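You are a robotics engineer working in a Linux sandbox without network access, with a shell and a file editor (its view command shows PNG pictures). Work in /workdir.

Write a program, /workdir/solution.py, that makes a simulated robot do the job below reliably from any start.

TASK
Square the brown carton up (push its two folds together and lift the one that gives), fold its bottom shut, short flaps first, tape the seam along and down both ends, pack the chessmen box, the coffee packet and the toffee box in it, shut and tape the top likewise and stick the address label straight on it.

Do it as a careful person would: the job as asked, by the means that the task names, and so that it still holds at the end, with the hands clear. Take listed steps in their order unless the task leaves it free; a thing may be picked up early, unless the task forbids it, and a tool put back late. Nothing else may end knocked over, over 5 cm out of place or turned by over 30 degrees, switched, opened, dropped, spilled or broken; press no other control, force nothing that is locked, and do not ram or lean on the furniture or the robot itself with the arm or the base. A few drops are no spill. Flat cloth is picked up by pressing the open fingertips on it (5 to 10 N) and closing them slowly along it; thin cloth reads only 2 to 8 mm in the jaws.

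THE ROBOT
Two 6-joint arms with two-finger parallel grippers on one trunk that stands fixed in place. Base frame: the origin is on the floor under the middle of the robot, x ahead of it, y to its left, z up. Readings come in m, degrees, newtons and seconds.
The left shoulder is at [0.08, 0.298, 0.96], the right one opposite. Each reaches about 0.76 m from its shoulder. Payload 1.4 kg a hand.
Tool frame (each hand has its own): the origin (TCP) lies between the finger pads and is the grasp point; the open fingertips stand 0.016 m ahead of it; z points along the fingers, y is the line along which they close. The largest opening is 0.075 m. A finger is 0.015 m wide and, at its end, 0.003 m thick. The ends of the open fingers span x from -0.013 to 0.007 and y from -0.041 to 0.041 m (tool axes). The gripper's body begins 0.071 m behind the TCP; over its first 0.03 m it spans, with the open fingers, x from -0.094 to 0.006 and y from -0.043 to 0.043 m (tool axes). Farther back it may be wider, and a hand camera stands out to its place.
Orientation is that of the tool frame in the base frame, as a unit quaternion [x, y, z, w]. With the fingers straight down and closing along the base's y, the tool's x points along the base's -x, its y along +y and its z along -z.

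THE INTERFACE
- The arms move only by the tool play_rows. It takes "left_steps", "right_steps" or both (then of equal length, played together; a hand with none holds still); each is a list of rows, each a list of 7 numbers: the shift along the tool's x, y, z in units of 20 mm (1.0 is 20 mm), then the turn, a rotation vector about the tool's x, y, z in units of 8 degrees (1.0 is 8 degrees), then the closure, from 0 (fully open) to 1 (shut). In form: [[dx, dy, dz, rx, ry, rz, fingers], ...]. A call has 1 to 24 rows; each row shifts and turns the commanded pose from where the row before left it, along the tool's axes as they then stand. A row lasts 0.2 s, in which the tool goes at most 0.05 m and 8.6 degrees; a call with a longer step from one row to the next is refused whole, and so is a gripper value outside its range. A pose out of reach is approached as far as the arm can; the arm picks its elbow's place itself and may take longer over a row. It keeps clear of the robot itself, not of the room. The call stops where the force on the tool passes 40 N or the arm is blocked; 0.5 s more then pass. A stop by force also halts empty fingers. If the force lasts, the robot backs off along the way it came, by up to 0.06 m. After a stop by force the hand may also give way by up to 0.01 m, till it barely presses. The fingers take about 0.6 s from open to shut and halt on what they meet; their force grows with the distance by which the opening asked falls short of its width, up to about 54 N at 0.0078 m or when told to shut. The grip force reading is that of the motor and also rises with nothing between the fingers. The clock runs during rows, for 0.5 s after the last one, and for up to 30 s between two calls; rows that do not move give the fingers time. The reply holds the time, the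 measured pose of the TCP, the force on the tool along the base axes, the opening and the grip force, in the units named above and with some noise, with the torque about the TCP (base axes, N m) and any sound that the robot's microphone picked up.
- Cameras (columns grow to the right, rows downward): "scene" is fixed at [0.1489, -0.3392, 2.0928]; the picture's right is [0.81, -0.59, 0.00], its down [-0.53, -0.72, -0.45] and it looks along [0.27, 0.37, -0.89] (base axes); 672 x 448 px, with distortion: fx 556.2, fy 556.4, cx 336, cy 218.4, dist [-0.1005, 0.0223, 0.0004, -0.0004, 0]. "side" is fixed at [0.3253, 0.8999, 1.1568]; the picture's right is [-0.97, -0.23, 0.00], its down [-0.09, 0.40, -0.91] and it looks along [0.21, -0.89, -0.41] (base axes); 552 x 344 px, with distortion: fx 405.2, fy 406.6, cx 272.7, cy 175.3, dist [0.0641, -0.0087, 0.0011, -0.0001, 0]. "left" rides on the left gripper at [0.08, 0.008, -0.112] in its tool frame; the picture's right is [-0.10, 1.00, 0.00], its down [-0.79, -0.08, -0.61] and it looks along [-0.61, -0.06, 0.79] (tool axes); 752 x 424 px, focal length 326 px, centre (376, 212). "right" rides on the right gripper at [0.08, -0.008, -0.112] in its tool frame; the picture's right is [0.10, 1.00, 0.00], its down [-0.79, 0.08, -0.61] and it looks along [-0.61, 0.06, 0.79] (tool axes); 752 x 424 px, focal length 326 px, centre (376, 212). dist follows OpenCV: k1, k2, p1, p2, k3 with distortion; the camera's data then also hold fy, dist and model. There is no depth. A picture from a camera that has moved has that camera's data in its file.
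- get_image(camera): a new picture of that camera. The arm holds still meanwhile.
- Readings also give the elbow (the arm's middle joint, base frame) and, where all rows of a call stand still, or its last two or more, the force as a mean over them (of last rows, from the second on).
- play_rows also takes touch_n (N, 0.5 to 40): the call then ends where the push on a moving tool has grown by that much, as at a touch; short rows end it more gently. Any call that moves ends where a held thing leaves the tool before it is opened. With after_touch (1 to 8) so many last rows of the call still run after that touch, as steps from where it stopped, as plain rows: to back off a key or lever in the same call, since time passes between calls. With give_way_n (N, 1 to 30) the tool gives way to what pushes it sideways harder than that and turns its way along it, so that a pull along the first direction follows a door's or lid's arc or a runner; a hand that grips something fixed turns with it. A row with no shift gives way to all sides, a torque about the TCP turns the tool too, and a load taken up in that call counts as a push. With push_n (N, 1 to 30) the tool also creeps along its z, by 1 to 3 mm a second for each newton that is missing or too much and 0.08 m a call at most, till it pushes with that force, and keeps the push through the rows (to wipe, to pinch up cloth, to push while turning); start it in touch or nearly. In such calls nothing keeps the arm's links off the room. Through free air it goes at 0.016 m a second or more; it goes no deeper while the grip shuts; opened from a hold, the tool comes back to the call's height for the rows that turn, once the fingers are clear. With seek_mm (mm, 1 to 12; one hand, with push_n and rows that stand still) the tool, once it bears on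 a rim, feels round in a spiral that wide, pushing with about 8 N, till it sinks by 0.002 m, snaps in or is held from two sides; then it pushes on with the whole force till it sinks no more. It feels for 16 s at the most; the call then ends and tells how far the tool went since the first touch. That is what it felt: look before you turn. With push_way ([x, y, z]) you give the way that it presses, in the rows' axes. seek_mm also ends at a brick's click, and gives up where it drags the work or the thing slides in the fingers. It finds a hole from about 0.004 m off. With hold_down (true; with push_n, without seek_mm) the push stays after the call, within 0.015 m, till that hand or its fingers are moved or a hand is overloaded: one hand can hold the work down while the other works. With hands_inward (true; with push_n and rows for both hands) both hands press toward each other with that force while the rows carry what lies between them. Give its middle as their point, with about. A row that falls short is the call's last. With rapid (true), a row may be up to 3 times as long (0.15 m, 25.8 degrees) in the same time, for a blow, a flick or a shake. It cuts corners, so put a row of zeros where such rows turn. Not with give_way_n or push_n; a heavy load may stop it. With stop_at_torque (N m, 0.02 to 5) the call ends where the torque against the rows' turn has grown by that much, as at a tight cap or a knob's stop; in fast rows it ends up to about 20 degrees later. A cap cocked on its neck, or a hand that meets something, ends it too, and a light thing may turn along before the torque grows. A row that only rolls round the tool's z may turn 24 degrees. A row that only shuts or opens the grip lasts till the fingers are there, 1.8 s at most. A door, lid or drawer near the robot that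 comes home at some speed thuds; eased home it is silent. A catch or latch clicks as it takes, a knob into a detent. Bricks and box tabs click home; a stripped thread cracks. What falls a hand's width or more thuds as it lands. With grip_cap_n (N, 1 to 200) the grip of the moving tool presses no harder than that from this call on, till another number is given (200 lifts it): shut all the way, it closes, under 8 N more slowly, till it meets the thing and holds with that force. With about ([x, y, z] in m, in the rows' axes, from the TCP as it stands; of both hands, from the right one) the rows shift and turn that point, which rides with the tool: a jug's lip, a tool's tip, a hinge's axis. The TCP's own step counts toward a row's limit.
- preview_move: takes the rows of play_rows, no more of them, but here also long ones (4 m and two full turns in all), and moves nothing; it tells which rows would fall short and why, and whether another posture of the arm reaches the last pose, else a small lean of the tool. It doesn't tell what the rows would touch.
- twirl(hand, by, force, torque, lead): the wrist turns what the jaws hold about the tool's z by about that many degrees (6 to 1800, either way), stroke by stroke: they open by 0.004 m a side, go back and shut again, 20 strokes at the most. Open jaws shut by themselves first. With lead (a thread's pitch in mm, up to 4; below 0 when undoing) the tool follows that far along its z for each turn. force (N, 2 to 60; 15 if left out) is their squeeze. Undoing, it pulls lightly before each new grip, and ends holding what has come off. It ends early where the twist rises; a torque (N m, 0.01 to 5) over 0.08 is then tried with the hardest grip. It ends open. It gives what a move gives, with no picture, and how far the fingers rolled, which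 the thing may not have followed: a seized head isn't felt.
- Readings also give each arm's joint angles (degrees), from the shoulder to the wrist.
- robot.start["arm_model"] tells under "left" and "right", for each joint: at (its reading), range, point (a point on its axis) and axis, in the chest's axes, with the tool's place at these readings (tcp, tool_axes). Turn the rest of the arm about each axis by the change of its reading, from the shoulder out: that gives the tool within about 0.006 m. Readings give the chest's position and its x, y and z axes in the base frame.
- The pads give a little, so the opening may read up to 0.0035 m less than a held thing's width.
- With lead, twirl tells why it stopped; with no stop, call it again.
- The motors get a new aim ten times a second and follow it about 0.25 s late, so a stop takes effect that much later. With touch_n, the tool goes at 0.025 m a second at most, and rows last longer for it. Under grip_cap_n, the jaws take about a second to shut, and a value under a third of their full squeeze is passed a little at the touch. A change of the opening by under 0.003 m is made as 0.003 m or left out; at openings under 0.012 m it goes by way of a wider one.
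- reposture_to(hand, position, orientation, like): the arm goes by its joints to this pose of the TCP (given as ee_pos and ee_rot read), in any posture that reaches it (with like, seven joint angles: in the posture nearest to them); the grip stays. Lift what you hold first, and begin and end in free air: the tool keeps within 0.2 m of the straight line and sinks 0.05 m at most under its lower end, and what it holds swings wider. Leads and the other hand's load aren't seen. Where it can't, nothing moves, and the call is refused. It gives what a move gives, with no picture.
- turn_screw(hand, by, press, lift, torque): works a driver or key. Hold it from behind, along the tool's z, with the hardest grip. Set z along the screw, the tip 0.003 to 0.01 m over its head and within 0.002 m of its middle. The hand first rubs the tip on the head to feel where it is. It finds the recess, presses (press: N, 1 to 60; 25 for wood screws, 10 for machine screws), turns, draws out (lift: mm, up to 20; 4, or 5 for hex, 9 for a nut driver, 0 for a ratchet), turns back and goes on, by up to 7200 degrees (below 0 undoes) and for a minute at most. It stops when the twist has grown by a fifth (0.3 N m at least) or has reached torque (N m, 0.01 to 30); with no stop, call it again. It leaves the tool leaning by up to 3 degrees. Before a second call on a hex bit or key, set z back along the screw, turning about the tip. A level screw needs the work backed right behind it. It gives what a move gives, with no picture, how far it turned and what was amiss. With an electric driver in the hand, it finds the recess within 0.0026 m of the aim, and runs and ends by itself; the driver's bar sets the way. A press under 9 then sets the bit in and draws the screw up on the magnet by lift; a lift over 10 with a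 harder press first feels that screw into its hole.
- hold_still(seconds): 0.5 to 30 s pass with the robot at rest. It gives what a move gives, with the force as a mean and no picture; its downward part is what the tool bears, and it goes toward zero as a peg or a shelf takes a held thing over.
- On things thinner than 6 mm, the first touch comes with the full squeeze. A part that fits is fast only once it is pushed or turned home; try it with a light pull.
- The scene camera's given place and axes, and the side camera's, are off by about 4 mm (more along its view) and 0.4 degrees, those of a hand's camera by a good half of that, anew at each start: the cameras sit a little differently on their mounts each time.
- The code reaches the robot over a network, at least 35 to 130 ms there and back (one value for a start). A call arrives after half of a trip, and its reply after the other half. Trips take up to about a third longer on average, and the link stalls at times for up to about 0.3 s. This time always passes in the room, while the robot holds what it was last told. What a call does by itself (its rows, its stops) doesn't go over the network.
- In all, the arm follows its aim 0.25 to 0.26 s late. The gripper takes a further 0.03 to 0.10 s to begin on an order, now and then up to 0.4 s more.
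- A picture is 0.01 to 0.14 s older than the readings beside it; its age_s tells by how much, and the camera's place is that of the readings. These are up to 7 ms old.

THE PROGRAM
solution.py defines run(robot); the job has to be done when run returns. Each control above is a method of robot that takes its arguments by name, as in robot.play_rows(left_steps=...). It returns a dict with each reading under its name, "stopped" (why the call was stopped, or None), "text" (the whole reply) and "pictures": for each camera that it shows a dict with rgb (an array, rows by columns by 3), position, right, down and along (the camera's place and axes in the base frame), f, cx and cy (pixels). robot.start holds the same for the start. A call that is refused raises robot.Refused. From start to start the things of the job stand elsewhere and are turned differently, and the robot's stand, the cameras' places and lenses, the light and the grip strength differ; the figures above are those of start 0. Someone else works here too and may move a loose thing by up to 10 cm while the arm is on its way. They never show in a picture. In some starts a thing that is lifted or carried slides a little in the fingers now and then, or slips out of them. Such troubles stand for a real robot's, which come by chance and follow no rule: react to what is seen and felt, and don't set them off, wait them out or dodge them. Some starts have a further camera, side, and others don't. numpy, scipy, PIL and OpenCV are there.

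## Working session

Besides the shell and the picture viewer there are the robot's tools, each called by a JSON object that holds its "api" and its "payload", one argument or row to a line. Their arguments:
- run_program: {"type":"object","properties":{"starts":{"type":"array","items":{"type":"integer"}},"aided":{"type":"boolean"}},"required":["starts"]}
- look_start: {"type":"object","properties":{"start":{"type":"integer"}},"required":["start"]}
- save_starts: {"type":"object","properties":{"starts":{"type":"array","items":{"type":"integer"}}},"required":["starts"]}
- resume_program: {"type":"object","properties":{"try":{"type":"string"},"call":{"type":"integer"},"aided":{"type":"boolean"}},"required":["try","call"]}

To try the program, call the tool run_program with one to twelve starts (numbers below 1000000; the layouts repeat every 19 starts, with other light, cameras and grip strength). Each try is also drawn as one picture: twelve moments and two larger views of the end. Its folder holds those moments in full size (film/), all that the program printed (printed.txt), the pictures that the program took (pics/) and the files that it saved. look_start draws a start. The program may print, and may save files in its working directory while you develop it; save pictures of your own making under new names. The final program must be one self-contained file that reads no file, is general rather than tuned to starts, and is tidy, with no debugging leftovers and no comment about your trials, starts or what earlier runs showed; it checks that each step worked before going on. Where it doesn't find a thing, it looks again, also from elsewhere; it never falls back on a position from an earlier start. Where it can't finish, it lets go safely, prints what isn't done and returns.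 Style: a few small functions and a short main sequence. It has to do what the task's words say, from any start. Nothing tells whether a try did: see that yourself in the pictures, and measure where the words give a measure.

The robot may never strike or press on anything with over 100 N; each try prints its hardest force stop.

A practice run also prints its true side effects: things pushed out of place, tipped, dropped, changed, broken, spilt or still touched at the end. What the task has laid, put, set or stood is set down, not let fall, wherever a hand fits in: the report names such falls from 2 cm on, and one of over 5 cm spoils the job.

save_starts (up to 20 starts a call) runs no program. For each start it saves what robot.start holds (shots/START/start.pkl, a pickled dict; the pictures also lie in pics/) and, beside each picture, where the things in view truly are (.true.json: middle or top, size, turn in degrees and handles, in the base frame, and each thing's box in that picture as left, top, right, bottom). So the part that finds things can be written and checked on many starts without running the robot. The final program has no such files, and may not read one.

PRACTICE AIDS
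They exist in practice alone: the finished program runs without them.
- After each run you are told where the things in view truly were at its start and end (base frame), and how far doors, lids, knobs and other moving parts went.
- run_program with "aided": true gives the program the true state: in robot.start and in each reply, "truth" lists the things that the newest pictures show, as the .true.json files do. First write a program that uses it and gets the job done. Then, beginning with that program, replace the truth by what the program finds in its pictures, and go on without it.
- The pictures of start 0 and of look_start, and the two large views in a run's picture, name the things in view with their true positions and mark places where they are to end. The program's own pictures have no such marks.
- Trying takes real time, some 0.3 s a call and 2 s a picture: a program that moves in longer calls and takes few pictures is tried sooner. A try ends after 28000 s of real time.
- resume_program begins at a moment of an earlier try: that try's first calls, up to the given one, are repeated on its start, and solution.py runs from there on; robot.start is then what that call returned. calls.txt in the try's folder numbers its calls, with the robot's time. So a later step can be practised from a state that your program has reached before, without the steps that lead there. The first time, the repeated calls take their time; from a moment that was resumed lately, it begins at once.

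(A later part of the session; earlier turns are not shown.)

View /workdir/v/a.png

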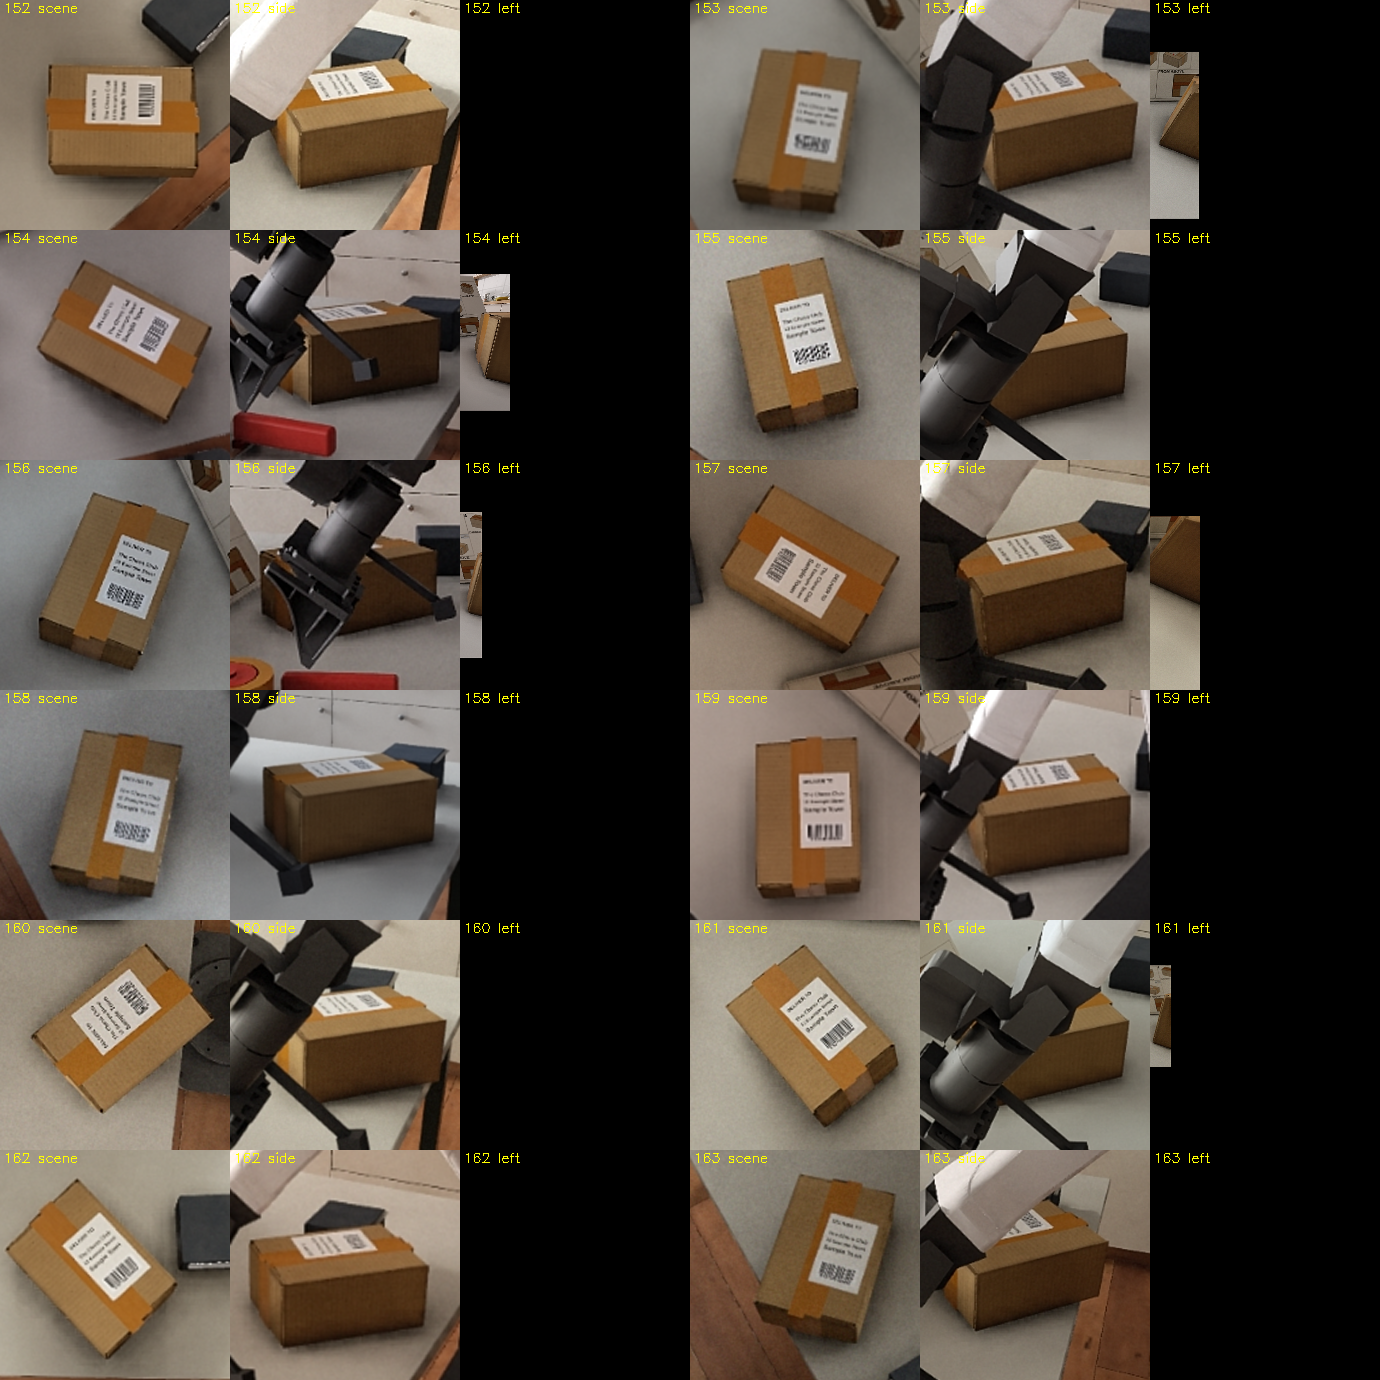

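{"api": "run_program", "payload": {
  "starts": [164,165,166,167,168,169,170,183,184,185,188,189]
}}

```text
start 164: the program ran to its end; ended at 1116 s after 684 calls; force stops 0; side effects: none; picture: runs/110_start164/film.png
truly, at the start (base frame, m): brown carton middle [0.475, 0.29, 0.742], turned -90.0 degrees; chessmen box middle [0.583, -0.146, 0.761], turned -99.0 degrees; brown carton inside top [0.43, 0.29, 0.818], turned -90.0 degrees; coffee packet middle [0.706, -0.194, 0.76], turned 79.0 degrees; toffee box middle [0.708, -0.083, 0.757], turned -9.0 degrees; address label middle [0.405, -0.155, 0.815], turned -90.0 degrees; brown carton back bottom flap middle [0.386, 0.14, 0.751], turned to 0.0 degrees (shut 90.0, open 0.0); brown carton right bottom flap middle [0.39, 0.105, 0.744], turned to -0.0 degrees (shut 90.0, open 0.0); brown carton front bottom flap middle [0.386, 0.29, 0.742], turned to 0.0 degrees (shut 90.0, open 0.0); brown carton left bottom flap middle [0.39, 0.325, 0.748], turned to 0.0 degrees (shut 90.0, open 0.0); brown carton back wall middle [0.475, 0.14, 0.751], turned to 178.0 degrees (shut 90.0, open 0.0); brown carton right wall middle [0.475, 0.105, 0.744], turned to 2.0 degrees (shut 90.0, open 0.0); brown carton left wall middle [0.475, 0.325, 0.748], turned to 2.0 degrees (shut 90.0, open 0.0); label feeder middle [0.431, -0.155, 0.777], turned -90.0 degrees; brown carton back top flap middle [0.564, 0.14, 0.751], turned to 0.0 degrees (shut 90.0, open 0.0); brown carton right top flap middle [0.56, 0.105, 0.744], turned to -0.0 degrees (shut 90.0, open 0.0)
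truly, at the end (base frame, m): brown carton middle [0.469, 0.066, 0.792], turned -133.0 degrees; address label middle [0.426, 0.097, 0.845], turned -42.0 degrees; brown carton back top flap middle [0.381, 0.141, 0.843], turned to 90.3 degrees (shut 90.0, open 0.0); brown carton back wall middle [0.353, 0.167, 0.792], turned to 91.4 degrees (shut 90.0, open 0.0); brown carton left top flap middle [0.461, 0.17, 0.838], turned to 91.1 degrees (shut 90.0, open 0.0); label feeder middle [0.431, -0.155, 0.777], turned -90.0 degrees; brown carton left wall middle [0.486, 0.199, 0.792], turned to 88.6 degrees (shut 90.0, open 0.0); brown carton front top flap middle [0.44, 0.091, 0.843], turned to 90.3 degrees (shut 90.0, open 0.0); brown carton right top flap middle [0.36, 0.062, 0.839], turned to 90.0 degrees (shut 90.0, open 0.0); brown carton back bottom flap middle [0.381, 0.141, 0.742], turned to 90.0 degrees (shut 90.0, open 0.0); brown carton right wall middle [0.335, 0.034, 0.792], turned to 88.6 degrees (shut 90.0, open 0.0); red tape gun middle [0.551, 0.538, 0.769], turned 10.0 degrees
truly, parts that move: brown carton back bottom flap turns from 90 (shut) to 0 (open) degrees: 0 at the start, -11.1 to 90.3 on the way, 90 at the end; brown carton right bottom flap turns from 90 (shut) to 0 (open) degrees: -0 at the start, -0 to 94.5 on the way, 89.7 at the end; brown carton front bottom flap turns from 90 (shut) to 0 (open) degrees: 0 at the start, 0 to 90.4 on the way, 90 at the end; brown carton left bottom flap turns from 90 (shut) to 0 (open) degrees: 0 at the start, 0 to 147.4 on the way, 89.7 at the end; brown carton back wall turns from 90 (shut) to 0 (open) degrees: 178 at the start, 45 to 178 on the way, 91.4 at the end; brown carton right wall turns from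 90 (shut) to 0 (open) degrees: 2 at the start, 2 to 135 on the way, 88.6 at the end; brown carton left wall turns from 90 (shut) to 0 (open) degrees: 2 at the start, 2 to 135 on the way, 88.6 at the end; brown carton back top flap turns from 90 (shut) to 0 (open) degrees: 0 at the start, -4.7 to 90.4 on the way, 90.3 at the end
Trouble: the chessmen box is out of sight

start 165: the program ran to its end; ended at 1222 s after 728 calls; force stops 0; side effects: none; picture: runs/110_start165/film.png
truly, at the start (base frame, m): brown carton middle [0.458, 0.29, 0.742], turned -99.0 degrees; chessmen box middle [0.437, -0.001, 0.761], turned 173.0 degrees; brown carton inside top [0.414, 0.297, 0.818], turned -99.0 degrees; coffee packet middle [0.569, -0.125, 0.76], turned 24.0 degrees; toffee box middle [0.449, -0.171, 0.757], turned 67.0 degrees; address label middle [0.256, -0.09, 0.815], turned -79.0 degrees; brown carton front bottom flap middle [0.37, 0.304, 0.742], turned to 0.0 degrees (shut 90.0, open 0.0); brown carton left bottom flap middle [0.38, 0.338, 0.748], turned to 0.0 degrees (shut 90.0, open 0.0); brown carton back bottom flap middle [0.346, 0.156, 0.751], turned to 0.0 degrees (shut 90.0, open 0.0); brown carton left wall middle [0.464, 0.324, 0.748], turned to 2.0 degrees (shut 90.0, open 0.0); brown carton back wall middle [0.434, 0.142, 0.751], turned to 178.0 degrees (shut 90.0, open 0.0); brown carton right bottom flap middle [0.345, 0.12, 0.744], turned to -0.0 degrees (shut 90.0, open 0.0); brown carton right wall middle [0.428, 0.107, 0.744], turned to 2.0 degrees (shut 90.0, open 0.0); brown carton left top flap middle [0.548, 0.311, 0.748], turned to 0.0 degrees (shut 90.0, open 0.0); brown carton front top flap middle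 [0.546, 0.275, 0.742], turned to 0.0 degrees (shut 90.0, open 0.0); brown carton back top flap middle [0.522, 0.127, 0.751], turned to 0.0 degrees (shut 90.0, open 0.0)
truly, at the end (base frame, m): brown carton middle [0.479, 0.112, 0.792], turned -133.0 degrees; address label middle [0.44, 0.144, 0.845], turned -43.0 degrees; brown carton back top flap middle [0.391, 0.186, 0.843], turned to 90.3 degrees (shut 90.0, open 0.0); brown carton back wall middle [0.363, 0.212, 0.792], turned to 92.6 degrees (shut 90.0, open 0.0); brown carton left top flap middle [0.473, 0.215, 0.837], turned to 92.8 degrees (shut 90.0, open 0.0); brown carton right top flap middle [0.369, 0.11, 0.839], turned to 90.0 degrees (shut 90.0, open 0.0); brown carton front top flap middle [0.451, 0.138, 0.843], turned to 90.3 degrees (shut 90.0, open 0.0); brown carton left wall middle [0.498, 0.243, 0.792], turned to 87.4 degrees (shut 90.0, open 0.0); label feeder middle [0.297, -0.079, 0.777], turned -71.0 degrees; brown carton back bottom flap middle [0.391, 0.186, 0.742], turned to 90.0 degrees (shut 90.0, open 0.0); brown carton right wall middle [0.344, 0.081, 0.792], turned to 87.4 degrees (shut 90.0, open 0.0); red tape gun middle [0.445, 0.585, 0.769], turned 2.0 degrees
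truly, parts that move: brown carton front bottom flap turns from 90 (shut) to 0 (open) degrees: 0 at the start, -0.1 to 90.4 on the way, 90.2 at the end; brown carton left bottom flap turns from 90 (shut) to 0 (open) degrees: 0 at the start, 0 to 150.6 on the way, 89.7 at the end; brown carton back bottom flap turns from 90 (shut) to 0 (open) degrees: 0 at the start, -11.3 to 90.3 on the way, 90 at the end; brown carton left wall turns from 90 (shut) to 0 (open) degrees: 2 at the start, 2 to 135 on the way, 87.4 at the end; brown carton back wall turns from 90 (shut) to 0 (open) degrees: 178 at the start, 45 to 178 on the way, 92.6 at the end; brown carton right bottom flap turns from 90 (shut) to 0 (open) degrees: -0 at the start, -0 to 96.9 on the way, 89.9 at the end; brown carton right wall turns from 90 (shut) to 0 (open) degrees: 2 at the start, 2 to 135 on the way, 87.4 at the end; brown carton left top flap turns from 90 (shut) to 0 (open) degrees: 0 at the start, 0 to 153.7 on the way, 92.8 at the end
Trouble: stopped in row 4 (left hand): the held thing left the tool; the commanded pose is now the measured one
Trouble: a pose is out of reach

start 166: the program ran to its end; ended at 1202 s after 745 calls; force stops 0; side effects: none; picture: runs/110_start166/film.png
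truly, at the start (base frame, m): brown carton middle [0.356, 0.195, 0.742], turned -103.0 degrees; chessmen box middle [0.469, -0.153, 0.761], turned 91.0 degrees; brown carton inside top [0.313, 0.205, 0.818], turned -103.0 degrees; coffee packet middle [0.48, -0.323, 0.76], turned 38.0 degrees; toffee box middle [0.509, 0.021, 0.757], turned -3.0 degrees; address label middle [0.23, -0.177, 0.815], turned -94.0 degrees; label feeder middle [0.256, -0.178, 0.777], turned -94.0 degrees; brown carton front bottom flap middle [0.27, 0.215, 0.742], turned to 0.0 degrees (shut 90.0, open 0.0); brown carton back bottom flap middle [0.236, 0.07, 0.751], turned to 0.0 degrees (shut 90.0, open 0.0); brown carton left bottom flap middle [0.282, 0.249, 0.748], turned to 0.0 degrees (shut 90.0, open 0.0); brown carton back wall middle [0.322, 0.049, 0.751], turned to 178.0 degrees (shut 90.0, open 0.0); brown carton left wall middle [0.364, 0.229, 0.748], turned to 2.0 degrees (shut 90.0, open 0.0); brown carton right wall middle [0.314, 0.015, 0.744], turned to 2.0 degrees (shut 90.0, open 0.0); brown carton right top flap middle [0.397, -0.004, 0.744], turned to -0.0 degrees (shut 90.0, open 0.0); brown carton front top flap middle [0.443, 0.175, 0.742], turned to 0.0 degrees (shut 90.0, open 0.0); brown carton back top flap middle [0.408, 0.029, 0.751], turned to 0.0 degrees (shut 90.0, open 0.0)
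truly, at the end (base frame, m): brown carton middle [0.456, 0.066, 0.792], turned -133.0 degrees; address label middle [0.414, 0.101, 0.845], turned -44.0 degrees; red tape gun middle [0.357, 0.448, 0.769], turned 10.0 degrees; brown carton back top flap middle [0.368, 0.141, 0.843], turned to 90.3 degrees (shut 90.0, open 0.0); brown carton left top flap middle [0.45, 0.169, 0.839], turned to 90.2 degrees (shut 90.0, open 0.0); label feeder middle [0.293, -0.173, 0.777], turned -72.0 degrees; brown carton back wall middle [0.34, 0.167, 0.792], turned to 92.5 degrees (shut 90.0, open 0.0); brown carton left wall middle [0.475, 0.198, 0.792], turned to 87.5 degrees (shut 90.0, open 0.0); brown carton front top flap middle [0.428, 0.092, 0.843], turned to 90.3 degrees (shut 90.0, open 0.0); brown carton right top flap middle [0.346, 0.064, 0.839], turned to 90.0 degrees (shut 90.0, open 0.0); brown carton back bottom flap middle [0.368, 0.141, 0.742], turned to 90.0 degrees (shut 90.0, open 0.0); brown carton right wall middle [0.321, 0.035, 0.792], turned to 87.5 degrees (shut 90.0, open 0.0)
truly, parts that move: brown carton front bottom flap turns from 90 (shut) to 0 (open) degrees: 0 at the start, -0.1 to 90.3 on the way, 90.2 at the end; brown carton back bottom flap turns from 90 (shut) to 0 (open) degrees: 0 at the start, -11.6 to 90.3 on the way, 90 at the end; brown carton left bottom flap turns from 90 (shut) to 0 (open) degrees: 0 at the start, 0 to 146.4 on the way, 89.7 at the end; brown carton back wall turns from 90 (shut) to 0 (open) degrees: 178 at the start, 45 to 178 on the way, 92.5 at the end; brown carton left wall turns from 90 (shut) to 0 (open) degrees: 2 at the start, 2 to 135 on the way, 87.5 at the end; brown carton right wall turns from 90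 (shut) to 0 (open) degrees: 2 at the start, 2 to 135 on the way, 87.5 at the end; brown carton right top flap turns from 90 (shut) to 0 (open) degrees: -0 at the start, -0 to 92.7 on the way, 90 at the end; brown carton front top flap turns from 90 (shut) to 0 (open) degrees: 0 at the start, -10.1 to 90.3 on the way, 90.3 at the end

start 167: the program ran to its end; ended at 1139 s after 688 calls; force stops 0; side effects: none; picture: runs/110_start167/film.png
truly, at the start (base frame, m): brown carton middle [0.361, 0.16, 0.742], turned -94.0 degrees; chessmen box middle [0.568, -0.094, 0.761], turned 19.0 degrees; brown carton inside top [0.316, 0.163, 0.818], turned -94.0 degrees; coffee packet middle [0.734, -0.145, 0.76], turned -36.0 degrees; toffee box middle [0.624, 0.149, 0.757], turned 42.0 degrees; address label middle [0.431, -0.261, 0.815], turned -95.0 degrees; brown carton left bottom flap middle [0.278, 0.201, 0.748], turned to 0.0 degrees (shut 90.0, open 0.0); brown carton front bottom flap middle [0.272, 0.166, 0.742], turned to 0.0 degrees (shut 90.0, open 0.0); brown carton left wall middle [0.363, 0.195, 0.748], turned to 2.0 degrees (shut 90.0, open 0.0); brown carton back bottom flap middle [0.262, 0.016, 0.751], turned to 0.0 degrees (shut 90.0, open 0.0); brown carton left top flap middle [0.448, 0.19, 0.748], turned to 0.0 degrees (shut 90.0, open 0.0); brown carton back wall middle [0.351, 0.01, 0.751], turned to 178.0 degrees (shut 90.0, open 0.0); brown carton front top flap middle [0.449, 0.154, 0.742], turned to 0.0 degrees (shut 90.0, open 0.0); brown carton right bottom flap middle [0.264, -0.019, 0.744], turned to -0.0 degrees (shut 90.0, open 0.0); brown carton right wall middle [0.349, -0.025, 0.744], turned to 2.0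 degrees (shut 90.0, open 0.0); label feeder middle [0.457, -0.264, 0.777], turned -95.0 degrees
truly, at the end (base frame, m): brown carton middle [0.467, 0.064, 0.792], turned -135.0 degrees; address label middle [0.423, 0.095, 0.845], turned -46.0 degrees; brown carton back top flap middle [0.381, 0.141, 0.843], turned to 90.3 degrees (shut 90.0, open 0.0); brown carton back wall middle [0.354, 0.168, 0.792], turned to 92.6 degrees (shut 90.0, open 0.0); brown carton left top flap middle [0.463, 0.167, 0.837], turned to 92.8 degrees (shut 90.0, open 0.0); brown carton left wall middle [0.489, 0.195, 0.792], turned to 87.4 degrees (shut 90.0, open 0.0); label feeder middle [0.457, -0.264, 0.777], turned -95.0 degrees; brown carton front top flap middle [0.44, 0.091, 0.843], turned to 90.3 degrees (shut 90.0, open 0.0); brown carton right top flap middle [0.357, 0.065, 0.839], turned to 90.0 degrees (shut 90.0, open 0.0); brown carton back bottom flap middle [0.381, 0.141, 0.742], turned to 90.0 degrees (shut 90.0, open 0.0); brown carton right wall middle [0.331, 0.037, 0.792], turned to 87.4 degrees (shut 90.0, open 0.0); red tape gun middle [0.527, 0.508, 0.769], turned -16.0 degrees
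truly, parts that move: brown carton left bottom flap turns from 90 (shut) to 0 (open) degrees: 0 at the start, 0 to 147.6 on the way, 89.7 at the end; brown carton front bottom flap turns from 90 (shut) to 0 (open) degrees: 0 at the start, -0.9 to 90.3 on the way, 90.2 at the end; brown carton left wall turns from 90 (shut) to 0 (open) degrees: 2 at the start, 2 to 135 on the way, 87.4 at the end; brown carton back bottom flap turns from 90 (shut) to 0 (open) degrees: 0 at the start, -11.7 to 90.3 on the way, 90 at the end; brown carton left top flap turns from 90 (shut) to 0 (open) degrees: 0 at the start, 0 to 153.5 on the way, 92.8 at the end; brown carton back wall turns from 90 (shut) to 0 (open) degrees: 178 at the start, 45 to 178 on the way, 92.6 at the end; brown carton front top flap turns from 90 (shut) to 0 (open) degrees: 0 at the start, -11.1 to 90.3 on the way, 90.3 at the end; brown carton right bottom flap turns from 90 (shut) to 0 (open) degrees: -0 at the start, -0 to 98.8 on the way, 89.7 at the end
Trouble: stopped in row 2 (right hand): the held thing left the tool; the commanded pose is now the measured one

start 168: the program ran to its end; ended at 1120 s after 634 calls; force stops 0; side effects: none; picture: runs/110_start168/film.png
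truly, at the start (base frame, m): brown carton middle [0.425, 0.19, 0.742], turned -90.0 degrees; chessmen box middle [0.528, -0.234, 0.761], turned 90.0 degrees; brown carton inside top [0.38, 0.19, 0.818], turned -90.0 degrees; coffee packet middle [0.655, -0.317, 0.76], turned -19.0 degrees; toffee box middle [0.601, 0.009, 0.757], turned 64.0 degrees; address label middle [0.355, -0.255, 0.815], turned -90.0 degrees; brown carton back bottom flap middle [0.336, 0.04, 0.751], turned to 0.0 degrees (shut 90.0, open 0.0); brown carton front bottom flap middle [0.336, 0.19, 0.742], turned to 0.0 degrees (shut 90.0, open 0.0); brown carton left bottom flap middle [0.34, 0.225, 0.748], turned to 0.0 degrees (shut 90.0, open 0.0); brown carton right bottom flap middle [0.34, 0.005, 0.744], turned to -0.0 degrees (shut 90.0, open 0.0); brown carton back wall middle [0.425, 0.04, 0.751], turned to 178.0 degrees (shut 90.0, open 0.0); brown carton left wall middle [0.425, 0.225, 0.748], turned to 2.0 degrees (shut 90.0, open 0.0); brown carton right wall middle [0.425, 0.005, 0.744], turned to 2.0 degrees (shut 90.0, open 0.0); label feeder middle [0.381, -0.255, 0.777], turned -90.0 degrees; brown carton back top flap middle [0.514, 0.04, 0.751], turned to 0.0 degrees (shut 90.0, open 0.0); brown carton front top flap middle [0.514, 0.19, 0.742], turned to 0.0 degrees (shut 90.0, open 0.0)
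truly, at the end (base frame, m): brown carton middle [0.46, 0.069, 0.792], turned -132.0 degrees; address label middle [0.418, 0.1, 0.845], turned -42.0 degrees; brown carton back top flap middle [0.37, 0.142, 0.843], turned to 90.3 degrees (shut 90.0, open 0.0); brown carton left top flap middle [0.452, 0.171, 0.838], turned to 91.3 degrees (shut 90.0, open 0.0); brown carton back wall middle [0.342, 0.167, 0.792], turned to 92.6 degrees (shut 90.0, open 0.0); label feeder middle [0.381, -0.255, 0.777], turned -90.0 degrees; brown carton left wall middle [0.477, 0.201, 0.792], turned to 87.4 degrees (shut 90.0, open 0.0); brown carton front top flap middle [0.432, 0.094, 0.843], turned to 90.3 degrees (shut 90.0, open 0.0); brown carton right top flap middle [0.35, 0.065, 0.839], turned to 90.0 degrees (shut 90.0, open 0.0); red tape gun middle [0.503, 0.439, 0.769], turned 10.0 degrees; brown carton right wall middle [0.326, 0.036, 0.792], turned to 87.4 degrees (shut 90.0, open 0.0)
truly, parts that move: brown carton back bottom flap turns from 90 (shut) to 0 (open) degrees: 0 at the start, -11.1 to 90.3 on the way, 90 at the end; brown carton front bottom flap turns from 90 (shut) to 0 (open) degrees: 0 at the start, -0.3 to 90.3 on the way, 90.2 at the end; brown carton left bottom flap turns from 90 (shut) to 0 (open) degrees: 0 at the start, 0 to 149.1 on the way, 89.7 at the end; brown carton right bottom flap turns from 90 (shut) to 0 (open) degrees: -0 at the start, -0 to 98.2 on the way, 89.7 at the end; brown carton back wall turns from 90 (shut) to 0 (open) degrees: 178 at the start, 45 to 178 on the way, 92.6 at the end; brown carton left wall turns from 90 (shut) to 0 (open) degrees: 2 at the start, 2 to 135 on the way, 87.4 at the end; brown carton right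 wall turns from 90 (shut) to 0 (open) degrees: 2 at the start, 2 to 135 on the way, 87.4 at the end; brown carton back top flap turns from 90 (shut) to 0 (open) degrees: 0 at the start, -4.2 to 90.4 on the way, 90.3 at the end

start 169: the program ran to its end; ended at 1263 s after 752 calls; force stops 0; side effects: none; picture: runs/110_start169/film.png
truly, at the start (base frame, m): brown carton middle [0.382, 0.293, 0.742], turned -80.0 degrees; chessmen box middle [0.572, -0.092, 0.761], turned 110.0 degrees; brown carton inside top [0.338, 0.285, 0.818], turned -80.0 degrees; coffee packet middle [0.538, -0.286, 0.76], turned -136.0 degrees; toffee box middle [0.619, 0.232, 0.757], turned 152.0 degrees; address label middle [0.374, -0.084, 0.815], turned -121.0 degrees; brown carton front bottom flap middle [0.295, 0.277, 0.742], turned to 0.0 degrees (shut 90.0, open 0.0); brown carton left bottom flap middle [0.292, 0.312, 0.748], turned to 0.0 degrees (shut 90.0, open 0.0); brown carton left wall middle [0.376, 0.327, 0.748], turned to 2.0 degrees (shut 90.0, open 0.0); brown carton back bottom flap middle [0.321, 0.13, 0.751], turned to 0.0 degrees (shut 90.0, open 0.0); brown carton back wall middle [0.409, 0.145, 0.751], turned to 178.0 degrees (shut 90.0, open 0.0); brown carton left top flap middle [0.459, 0.342, 0.748], turned to 0.0 degrees (shut 90.0, open 0.0); brown carton front top flap middle [0.469, 0.309, 0.742], turned to 0.0 degrees (shut 90.0, open 0.0); brown carton back top flap middle [0.496, 0.161, 0.751], turned to 0.0 degrees (shut 90.0, open 0.0); brown carton right top flap middle [0.498, 0.126, 0.744], turned to -0.0 degrees (shut 90.0, open 0.0); label feeder middle [0.396, -0.097, 0.777], turned -121.0 degrees
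truly, at the end (base frame, m): brown carton middle [0.482, 0.083, 0.792], turned -132.0 degrees; address label middle [0.44, 0.118, 0.845], turned -42.0 degrees; brown carton back top flap middle [0.394, 0.158, 0.843], turned to 90.3 degrees (shut 90.0, open 0.0); brown carton back wall middle [0.366, 0.184, 0.792], turned to 91.5 degrees (shut 90.0, open 0.0); brown carton left top flap middle [0.474, 0.188, 0.839], turned to 90.0 degrees (shut 90.0, open 0.0); brown carton left wall middle [0.499, 0.217, 0.792], turned to 88.5 degrees (shut 90.0, open 0.0); brown carton right top flap middle [0.374, 0.08, 0.839], turned to 90.0 degrees (shut 90.0, open 0.0); brown carton front top flap middle [0.454, 0.109, 0.843], turned to 90.3 degrees (shut 90.0, open 0.0); label feeder middle [0.428, -0.108, 0.777], turned -102.0 degrees; red tape gun middle [0.477, 0.539, 0.769], turned 13.0 degrees; brown carton right wall middle [0.349, 0.051, 0.792], turned to 88.5 degrees (shut 90.0, open 0.0)
truly, parts that move: brown carton front bottom flap turns from 90 (shut) to 0 (open) degrees: 0 at the start, 0 to 90.3 on the way, 90.2 at the end; brown carton left bottom flap turns from 90 (shut) to 0 (open) degrees: 0 at the start, 0 to 146.1 on the way, 89.7 at the end; brown carton left wall turns from 90 (shut) to 0 (open) degrees: 2 at the start, 2 to 135 on the way, 88.5 at the end; brown carton back bottom flap turns from 90 (shut) to 0 (open) degrees: 0 at the start, -10.9 to 90.3 on the way, 90 at the end; brown carton back wall turns from 90 (shut) to 0 (open) degrees: 178 at the start, 45 to 178 on the way, 91.5 at the end; brown carton left top flap turns from 90 (shut) to 0 (open) degrees: 0 at the start, 0 to 147.6 on the way, 90 at the end; brown carton front top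 flap turns from 90 (shut) to 0 (open) degrees: 0 at the start, -10.2 to 90.3 on the way, 90.3 at the end; brown carton back top flap turns from 90 (shut) to 0 (open) degrees: 0 at the start, -0.4 to 90.4 on the way, 90.3 at the end

start 170: the program ran to its end; ended at 752 s after 470 calls; force stops 2, the hardest at 40 N; side effects: none; picture: runs/110_start170/film.png
truly, at the start (base frame, m): brown carton middle [0.437, 0.249, 0.742], turned -103.0 degrees; chessmen box middle [0.671, 0.142, 0.761], turned 169.0 degrees; brown carton inside top [0.393, 0.259, 0.818], turned -103.0 degrees; coffee packet middle [0.688, -0.078, 0.76], turned 83.0 degrees; toffee box middle [0.59, -0.15, 0.757], turned -128.0 degrees; address label middle [0.387, -0.135, 0.815], turned -58.0 degrees; brown carton front bottom flap middle [0.35, 0.269, 0.742], turned to 0.0 degrees (shut 90.0, open 0.0); brown carton left bottom flap middle [0.362, 0.302, 0.748], turned to 0.0 degrees (shut 90.0, open 0.0); brown carton back bottom flap middle [0.316, 0.123, 0.751], turned to 0.0 degrees (shut 90.0, open 0.0); brown carton left wall middle [0.445, 0.283, 0.748], turned to 2.0 degrees (shut 90.0, open 0.0); brown carton right bottom flap middle [0.312, 0.087, 0.744], turned to -0.0 degrees (shut 90.0, open 0.0); brown carton back wall middle [0.403, 0.103, 0.751], turned to 178.0 degrees (shut 90.0, open 0.0); brown carton right wall middle [0.395, 0.068, 0.744], turned to 2.0 degrees (shut 90.0, open 0.0); brown carton left top flap middle [0.527, 0.264, 0.748], turned to 0.0 degrees (shut 90.0, open 0.0); brown carton front top flap middle [0.523, 0.229, 0.742], turned to 0.0 degrees (shut 90.0, open 0.0); brown carton back top flap middle [0.489, 0.083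, 0.751], turned to 0.0 degrees (shut 90.0, open 0.0)
truly, at the end (base frame, m): brown carton middle [0.446, 0.197, 0.792], turned -132.0 degrees; chessmen box middle [0.405, 0.213, 0.768], turned 50.0 degrees; brown carton inside top [0.389, 0.249, 0.748], turned -132.0 degrees; coffee packet middle [0.654, -0.048, 0.76], turned 84.0 degrees; toffee box middle [0.59, -0.15, 0.757], turned -128.0 degrees; address label middle [0.387, -0.135, 0.815], turned -58.0 degrees; brown carton back top flap middle [0.328, 0.296, 0.881], turned to 1.1 degrees (shut 90.0, open 0.0); brown carton left top flap middle [0.462, 0.329, 0.877], turned to 1.2 degrees (shut 90.0, open 0.0); brown carton right top flap middle [0.311, 0.164, 0.877], turned to 0.0 degrees (shut 90.0, open 0.0); brown carton back wall middle [0.328, 0.296, 0.792], turned to 92.6 degrees (shut 90.0, open 0.0); brown carton front top flap middle [0.445, 0.198, 0.881], turned to 0.8 degrees (shut 90.0, open 0.0); brown carton left wall middle [0.462, 0.329, 0.792], turned to 87.4 degrees (shut 90.0, open 0.0); brown carton back bottom flap middle [0.356, 0.27, 0.742], turned to 90.2 degrees (shut 90.0, open 0.0); brown carton right wall middle [0.311, 0.164, 0.792], turned to 87.4 degrees (shut 90.0, open 0.0); brown carton left bottom flap middle [0.438, 0.3, 0.746], turned to 89.9 degrees (shut 90.0, open 0.0); brown carton right bottom flap middle [0.336, 0.193, 0.746], turned to 89.9 degrees (shut 90.0, open 0.0)
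truly, parts that move: brown carton front bottom flap turns from 90 (shut) to 0 (open) degrees: 0 at the start, -1.4 to 90.4 on the way, 90.2 at the end; brown carton left bottom flap turns from 90 (shut) to 0 (open) degrees: 0 at the start, 0 to 151.3 on the way, 89.9 at the end; brown carton back bottom flap turns from 90 (shut) to 0 (open) degrees: 0 at the start, -11.4 to 90.3 on the way, 90.2 at the end; brown carton left wall turns from 90 (shut) to 0 (open) degrees: 2 at the start, 2 to 135 on the way, 87.4 at the end; brown carton right bottom flap turns from 90 (shut) to 0 (open) degrees: -0 at the start, -0 to 98.2 on the way, 89.9 at the end; brown carton back wall turns from 90 (shut) to 0 (open) degrees: 178 at the start, 45 to 178 on the way, 92.6 at the end; brown carton right wall turns from 90 (shut) to 0 (open) degrees: 2 at the start, 2 to 135 on the way, 87.4 at the end; brown carton left top flap turns from 90 (shut) to 0 (open) degrees: 0 at the start, 0 to 3.7 on the way, 1.2 at the end
Trouble: stopped in row 5 (right hand): the force on the tool passed its limit at 40 N (the readings are from after the stop); the commanded pose is now the measured one
Trouble: the coffee packet is out of sight
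Trouble: a pose is out of reach
Trouble: stopped in row 14 (right hand): the arm was blocked (hand on something outside); the commanded pose is now the measured one
Trouble: stopped in row 5 (right hand): the force on the tool passed its limit at 40 N (the readings are from after the stop); the commanded pose is now the measured one
Trouble: a pose is out of reach
Not done: pack the coffee packet; pack the toffee box; shut and tape the top; stick the label on; put the tape gun back

start 183: the program ran to its end; ended at 1161 s after 718 calls; force stops 0; side effects: none; picture: runs/110_start183/film.png
truly, at the start (base frame, m): brown carton middle [0.475, 0.29, 0.742], turned -90.0 degrees; chessmen box middle [0.583, -0.146, 0.761], turned -99.0 degrees; brown carton inside top [0.43, 0.29, 0.818], turned -90.0 degrees; coffee packet middle [0.706, -0.194, 0.76], turned 79.0 degrees; toffee box middle [0.708, -0.083, 0.757], turned -9.0 degrees; address label middle [0.405, -0.155, 0.815], turned -90.0 degrees; brown carton back bottom flap middle [0.386, 0.14, 0.751], turned to 0.0 degrees (shut 90.0, open 0.0); brown carton front bottom flap middle [0.386, 0.29, 0.742], turned to 0.0 degrees (shut 90.0, open 0.0); brown carton left bottom flap middle [0.39, 0.325, 0.748], turned to 0.0 degrees (shut 90.0, open 0.0); brown carton back wall middle [0.475, 0.14, 0.751], turned to 178.0 degrees (shut 90.0, open 0.0); label feeder middle [0.431, -0.155, 0.777], turned -90.0 degrees; brown carton right wall middle [0.475, 0.105, 0.744], turned to 2.0 degrees (shut 90.0, open 0.0); brown carton left wall middle [0.475, 0.325, 0.748], turned to 2.0 degrees (shut 90.0, open 0.0); brown carton back top flap middle [0.564, 0.14, 0.751], turned to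 0.0 degrees (shut 90.0, open 0.0); brown carton right top flap middle [0.56, 0.105, 0.744], turned to -0.0 degrees (shut 90.0, open 0.0); brown carton front top flap middle [0.564, 0.29, 0.742], turned to 0.0 degrees (shut 90.0, open 0.0)
truly, at the end (base frame, m): brown carton middle [0.461, 0.072, 0.792], turned -133.0 degrees; address label middle [0.42, 0.102, 0.845], turned -43.0 degrees; brown carton back top flap middle [0.373, 0.148, 0.843], turned to 90.3 degrees (shut 90.0, open 0.0); brown carton left top flap middle [0.454, 0.176, 0.838], turned to 91.2 degrees (shut 90.0, open 0.0); brown carton back wall middle [0.345, 0.174, 0.792], turned to 92.1 degrees (shut 90.0, open 0.0); brown carton left wall middle [0.48, 0.205, 0.792], turned to 87.9 degrees (shut 90.0, open 0.0); label feeder middle [0.431, -0.155, 0.777], turned -90.0 degrees; brown carton front top flap middle [0.433, 0.099, 0.843], turned to 90.3 degrees (shut 90.0, open 0.0); brown carton right top flap middle [0.351, 0.07, 0.839], turned to 90.0 degrees (shut 90.0, open 0.0); brown carton back bottom flap middle [0.373, 0.148, 0.742], turned to 90.0 degrees (shut 90.0, open 0.0); brown carton right wall middle [0.326, 0.042, 0.792], turned to 87.9 degrees (shut 90.0, open 0.0); red tape gun middle [0.554, 0.539, 0.769], turned 10.0 degrees
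truly, parts that move: brown carton back bottom flap turns from 90 (shut) to 0 (open) degrees: 0 at the start, -11.9 to 90.3 on the way, 90 at the end; brown carton front bottom flap turns from 90 (shut) to 0 (open) degrees: 0 at the start, -1.6 to 90.4 on the way, 90 at the end; brown carton left bottom flap turns from 90 (shut) to 0 (open) degrees: 0 at the start, -0.6 to 149 on the way, 89.7 at the end; brown carton back wall turns from 90 (shut) to 0 (open) degrees: 178 at the start, 45 to 178 on the way, 92.1 at the end; brown carton right wall turns from 90 (shut) to 0 (open) degrees: 2 at the start, 2 to 135 on the way, 87.9 at the end; brown carton left wall turns from 90 (shut) to 0 (open) degrees: 2 at the start, 2 to 135 on the way, 87.9 at the end; brown carton back top flap turns from 90 (shut) to 0 (open) degrees: 0 at the start, -3.2 to 90.4 on the way, 90.3 at the end; brown carton right top flap turns from 90 (shut) to 0 (open) degrees: -0 at the start, -0 to 95.5 on the way, 90 at the end
Trouble: the chessmen box has moved
Trouble: stopped in row 1 (right hand): the held thing left the tool; the commanded pose is now the measured one

start 184: the program ran to its end; ended at 1170 s after 690 calls; force stops 0; side effects: none; picture: runs/110_start184/film.png
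truly, at the start (base frame, m): brown carton middle [0.458, 0.29, 0.742], turned -99.0 degrees; chessmen box middle [0.437, -0.001, 0.761], turned 173.0 degrees; brown carton inside top [0.414, 0.297, 0.818], turned -99.0 degrees; coffee packet middle [0.569, -0.125, 0.76], turned 24.0 degrees; toffee box middle [0.449, -0.171, 0.757], turned 67.0 degrees; address label middle [0.256, -0.09, 0.815], turned -79.0 degrees; brown carton left bottom flap middle [0.38, 0.338, 0.748], turned to 0.0 degrees (shut 90.0, open 0.0); brown carton front bottom flap middle [0.37, 0.304, 0.742], turned to 0.0 degrees (shut 90.0, open 0.0); brown carton left wall middle [0.464, 0.324, 0.748], turned to 2.0 degrees (shut 90.0, open 0.0); brown carton back bottom flap middle [0.346, 0.156, 0.751], turned to 0.0 degrees (shut 90.0, open 0.0); brown carton back wall middle [0.434, 0.142, 0.751], turned to 178.0 degrees (shut 90.0, open 0.0); brown carton right bottom flap middle [0.345, 0.12, 0.744], turned to -0.0 degrees (shut 90.0, open 0.0); brown carton left top flap middle [0.548, 0.311, 0.748], turned to 0.0 degrees (shut 90.0, open 0.0); brown carton front top flap middle [0.546, 0.275, 0.742], turned to 0.0 degrees (shut 90.0, open 0.0); brown carton back top flap middle [0.522, 0.127, 0.751], turned to 0.0 degrees (shut 90.0, open 0.0); red tape gun middle [0.448, 0.586, 0.769], turned 2.0 degrees
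truly, at the end (base frame, m): brown carton middle [0.48, 0.102, 0.792], turned -133.0 degrees; address label middle [0.44, 0.134, 0.845], turned -43.0 degrees; brown carton back top flap middle [0.394, 0.18, 0.843], turned to 90.3 degrees (shut 90.0, open 0.0); brown carton back wall middle [0.366, 0.206, 0.792], turned to 90.2 degrees (shut 90.0, open 0.0); brown carton left top flap middle [0.473, 0.208, 0.838], turned to 91.6 degrees (shut 90.0, open 0.0); brown carton right top flap middle [0.373, 0.1, 0.839], turned to 90.0 degrees (shut 90.0, open 0.0); brown carton left wall middle [0.499, 0.237, 0.792], turned to 89.8 degrees (shut 90.0, open 0.0); brown carton front top flap middle [0.451, 0.128, 0.843], turned to 90.3 degrees (shut 90.0, open 0.0); label feeder middle [0.299, -0.078, 0.777], turned -69.0 degrees; brown carton back bottom flap middle [0.394, 0.18, 0.742], turned to 90.0 degrees (shut 90.0, open 0.0); brown carton right wall middle [0.347, 0.072, 0.792], turned to 89.8 degrees (shut 90.0, open 0.0); red tape gun middle [0.443, 0.584, 0.769], turned 2.0 degrees
truly, parts that move: brown carton left bottom flap turns from 90 (shut) to 0 (open) degrees: 0 at the start, 0 to 149.5 on the way, 89.7 at the end; brown carton front bottom flap turns from 90 (shut) to 0 (open) degrees: 0 at the start, -0.6 to 90.5 on the way, 90.2 at the end; brown carton left wall turns from 90 (shut) to 0 (open) degrees: 2 at the start, 2 to 135 on the way, 89.8 at the end; brown carton back bottom flap turns from 90 (shut) to 0 (open) degrees: 0 at the start, -10.7 to 90.3 on the way, 90 at the end; brown carton back wall turns from 90 (shut) to 0 (open) degrees: 178 at the start, 45 to 178 on the way, 90.2 at the end; brown carton right bottom flap turns from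 90 (shut) to 0 (open) degrees: -0 at the start, -0 to 97.6 on the way, 89.7 at the end; brown carton left top flap turns from 90 (shut) to 0 (open) degrees: 0 at the start, 0 to 151.8 on the way, 91.6 at the end; brown carton front top flap turns from 90 (shut) to 0 (open) degrees: 0 at the start, -10.1 to 90.4 on the way, 90.3 at the end

start 185: the program ran to its end; ended at 1217 s after 719 calls; force stops 4, the hardest at 47 N; side effects: none; picture: runs/110_start185/film.png
truly, at the start (base frame, m): brown carton middle [0.356, 0.195, 0.742], turned -103.0 degrees; chessmen box middle [0.47, -0.153, 0.761], turned 91.0 degrees; brown carton inside top [0.313, 0.205, 0.818], turned -103.0 degrees; coffee packet middle [0.48, -0.323, 0.76], turned 38.0 degrees; toffee box middle [0.509, 0.022, 0.757], turned -3.0 degrees; address label middle [0.23, -0.177, 0.815], turned -94.0 degrees; brown carton front bottom flap middle [0.27, 0.216, 0.742], turned to 0.0 degrees (shut 90.0, open 0.0); brown carton left bottom flap middle [0.282, 0.249, 0.748], turned to 0.0 degrees (shut 90.0, open 0.0); brown carton back bottom flap middle [0.235, 0.07, 0.751], turned to 0.0 degrees (shut 90.0, open 0.0); brown carton left wall middle [0.364, 0.229, 0.748], turned to 2.0 degrees (shut 90.0, open 0.0); brown carton back wall middle [0.322, 0.049, 0.751], turned to 178.0 degrees (shut 90.0, open 0.0); brown carton front top flap middle [0.443, 0.175, 0.742], turned to 0.0 degrees (shut 90.0, open 0.0); brown carton left top flap middle [0.447, 0.21, 0.748], turned to 0.0 degrees (shut 90.0, open 0.0); brown carton back top flap middle [0.408, 0.029, 0.751], turned to 0.0 degrees (shut 90.0, open 0.0); label feeder middle [0.256, -0.178, 0.777], turned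 -94.0 degrees; brown carton right top flap middle [0.397, -0.004, 0.744], turned to -0.0 degrees (shut 90.0, open 0.0)
truly, at the end (base frame, m): brown carton middle [0.532, 0.006, 0.792], turned -145.0 degrees; chessmen box middle [0.503, 0.029, 0.768], turned 31.0 degrees; coffee packet middle [0.463, 0.084, 0.767], turned -146.0 degrees; toffee box middle [0.476, 0.066, 0.805], turned 34.0 degrees; address label middle [0.23, -0.177, 0.815], turned -94.0 degrees; label feeder middle [0.256, -0.178, 0.777], turned -94.0 degrees; brown carton back top flap middle [0.446, 0.121, 0.88], turned to 13.6 degrees (shut 90.0, open 0.0); red tape gun middle [0.295, 0.571, 0.769], turned -10.0 degrees; brown carton right top flap middle [0.425, 0.027, 0.841], turned to 87.3 degrees (shut 90.0, open 0.0); brown carton back wall middle [0.44, 0.129, 0.792], turned to 92.3 degrees (shut 90.0, open 0.0); brown carton right wall middle [0.394, 0.004, 0.792], turned to 87.7 degrees (shut 90.0, open 0.0); brown carton front top flap middle [0.532, 0.006, 0.881], turned to 1.3 degrees (shut 90.0, open 0.0); brown carton left top flap middle [0.548, 0.108, 0.847], turned to 78.6 degrees (shut 90.0, open 0.0); brown carton back bottom flap middle [0.462, 0.097, 0.742], turned to 90.0 degrees (shut 90.0, open 0.0); brown carton left wall middle [0.578, 0.131, 0.792], turned to 87.7 degrees (shut 90.0, open 0.0); brown carton left bottom flap middle [0.548, 0.108, 0.745], turned to 89.7 degrees (shut 90.0, open 0.0)
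truly, parts that move: brown carton front bottom flap turns from 90 (shut) to 0 (open) degrees: 0 at the start, -1.8 to 90.3 on the way, 90.2 at the end; brown carton left bottom flap turns from 90 (shut) to 0 (open) degrees: 0 at the start, 0 to 142.1 on the way, 89.7 at the end; brown carton back bottom flap turns from 90 (shut) to 0 (open) degrees: 0 at the start, -11.2 to 90.3 on the way, 90 at the end; brown carton left wall turns from 90 (shut) to 0 (open) degrees: 2 at the start, 2 to 135 on the way, 87.7 at the end; brown carton back wall turns from 90 (shut) to 0 (open) degrees: 178 at the start, 45 to 178 on the way, 92.3 at the end; brown carton front top flap turns from 90 (shut) to 0 (open) degrees: 0 at the start, -10.6 to 9.7 on the way, 1.3 at the end; brown carton left top flap turns from 90 (shut) to 0 (open) degrees: 0 at the start, 0 to 130.3 on the way, 78.6 at the end; brown carton back top flap turns from 90 (shut) to 0 (open) degrees: 0 at the start, -3.6 to 32.8 on the way, 13.6 at the end
Trouble: the toffee box has moved
Trouble: stopped in row 11 (left hand): the force on the tool passed its limit at 46 N (the readings are from after the stop); the commanded pose is now the measured one
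Trouble: stopped in row 11 (left hand): the force on the tool passed its limit at 47 N (the readings are from after the stop); the commanded pose is now the measured one
Trouble: stopped in row 11 (left hand): the force on the tool passed its limit at 45 N (the readings are from after the stop); the commanded pose is now the measured one
Trouble: stopped in row 11 (left hand): the force on the tool passed its limit at 42 N (the readings are from after the stop); the commanded pose is now the measured one
Trouble: a pose is out of reach
Trouble: a pose is out of reach
Not done: shut and tape the top; stick the label on; put the tape gun back

start 188: the program ran to its end; ended at 1238 s after 724 calls; force stops 0; side effects: none; picture: runs/110_start188/film.png
truly, at the start (base frame, m): brown carton middle [0.382, 0.293, 0.742], turned -80.0 degrees; chessmen box middle [0.572, -0.091, 0.761], turned 110.0 degrees; brown carton inside top [0.338, 0.285, 0.818], turned -80.0 degrees; coffee packet middle [0.538, -0.286, 0.76], turned -136.0 degrees; toffee box middle [0.618, 0.232, 0.757], turned 152.0 degrees; address label middle [0.374, -0.084, 0.815], turned -121.0 degrees; brown carton left bottom flap middle [0.292, 0.312, 0.748], turned to 0.0 degrees (shut 90.0, open 0.0); brown carton front bottom flap middle [0.295, 0.277, 0.742], turned to 0.0 degrees (shut 90.0, open 0.0); brown carton left wall middle [0.376, 0.328, 0.748], turned to 2.0 degrees (shut 90.0, open 0.0); brown carton back bottom flap middle [0.321, 0.13, 0.751], turned to 0.0 degrees (shut 90.0, open 0.0); brown carton back wall middle [0.409, 0.145, 0.751], turned to 178.0 degrees (shut 90.0, open 0.0); brown carton left top flap middle [0.459, 0.343, 0.748], turned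 to 0.0 degrees (shut 90.0, open 0.0); brown carton front top flap middle [0.469, 0.309, 0.742], turned to 0.0 degrees (shut 90.0, open 0.0); label feeder middle [0.396, -0.097, 0.777], turned -121.0 degrees; brown carton back top flap middle [0.496, 0.161, 0.751], turned to 0.0 degrees (shut 90.0, open 0.0); brown carton right top flap middle [0.498, 0.126, 0.744], turned to -0.0 degrees (shut 90.0, open 0.0)
truly, at the end (base frame, m): brown carton middle [0.478, 0.082, 0.792], turned -132.0 degrees; address label middle [0.435, 0.111, 0.845], turned -43.0 degrees; brown carton back top flap middle [0.388, 0.155, 0.843], turned to 90.3 degrees (shut 90.0, open 0.0); brown carton back wall middle [0.36, 0.18, 0.792], turned to 92.4 degrees (shut 90.0, open 0.0); brown carton left top flap middle [0.469, 0.185, 0.838], turned to 91.2 degrees (shut 90.0, open 0.0); brown carton left wall middle [0.493, 0.214, 0.792], turned to 87.6 degrees (shut 90.0, open 0.0); brown carton front top flap middle [0.449, 0.108, 0.843], turned to 90.3 degrees (shut 90.0, open 0.0); brown carton right top flap middle [0.368, 0.077, 0.839], turned to 90.0 degrees (shut 90.0, open 0.0); label feeder middle [0.428, -0.111, 0.777], turned -100.0 degrees; brown carton back bottom flap middle [0.388, 0.155, 0.742], turned to 90.0 degrees (shut 90.0, open 0.0); red tape gun middle [0.476, 0.54, 0.769], turned 12.0 degrees; brown carton right wall middle [0.344, 0.048, 0.792], turned to 87.6 degrees (shut 90.0, open 0.0)
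truly, parts that move: brown carton left bottom flap turns from 90 (shut) to 0 (open) degrees: 0 at the start, 0 to 144.9 on the way, 89.7 at the end; brown carton front bottom flap turns from 90 (shut) to 0 (open) degrees: 0 at the start, 0 to 90.3 on the way, 90.2 at the end; brown carton left wall turns from 90 (shut) to 0 (open) degrees: 2 at the start, 2 to 135 on the way, 87.6 at the end; brown carton back bottom flap turns from 90 (shut) to 0 (open) degrees: 0 at the start, -11.5 to 90.3 on the way, 90 at the end; brown carton back wall turns from 90 (shut) to 0 (open) degrees: 178 at the start, 45 to 178 on the way, 92.4 at the end; brown carton left top flap turns from 90 (shut) to 0 (open) degrees: 0 at the start, 0 to 151 on the way, 91.2 at the end; brown carton front top flap turns from 90 (shut) to 0 (open) degrees: 0 at the start, -10.5 to 90.3 on the way, 90.3 at the end; brown carton back top flap turns from 90 (shut) to 0 (open) degrees: 0 at the start, -5.4 to 90.4 on the way, 90.3 at the end

start 189: the program ran to its end; ended at 1109 s after 674 calls; force stops 4, the hardest at 40 N; side effects: none; picture: runs/110_start189/film.png
truly, at the start (base frame, m): brown carton middle [0.437, 0.248, 0.742], turned -103.0 degrees; chessmen box middle [0.671, 0.142, 0.761], turned 169.0 degrees; brown carton inside top [0.393, 0.258, 0.818], turned -103.0 degrees; coffee packet middle [0.688, -0.078, 0.76], turned 83.0 degrees; toffee box middle [0.59, -0.15, 0.757], turned -128.0 degrees; address label middle [0.387, -0.135, 0.815], turned -58.0 degrees; brown carton back bottom flap middle [0.316, 0.122, 0.751], turned to 0.0 degrees (shut 90.0, open 0.0); brown carton front bottom flap middle [0.35, 0.268, 0.742], turned to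 0.0 degrees (shut 90.0, open 0.0); brown carton left bottom flap middle [0.362, 0.302, 0.748], turned to 0.0 degrees (shut 90.0, open 0.0); brown carton back wall middle [0.403, 0.102, 0.751], turned to 178.0 degrees (shut 90.0, open 0.0); brown carton right bottom flap middle [0.312, 0.087, 0.744], turned to -0.0 degrees (shut 90.0, open 0.0); brown carton left wall middle [0.445, 0.283, 0.748], turned to 2.0 degrees (shut 90.0, open 0.0); brown carton right wall middle [0.395, 0.068, 0.744], turned to 2.0 degrees (shut 90.0, open 0.0); brown carton back top flap middle [0.49, 0.082, 0.751], turned to 0.0 degrees (shut 90.0, open 0.0); brown carton front top flap middle [0.523, 0.228, 0.742], turned to 0.0 degrees (shut 90.0, open 0.0); brown carton left top flap middle [0.528, 0.263, 0.748], turned to 0.0 degrees (shut 90.0, open 0.0)
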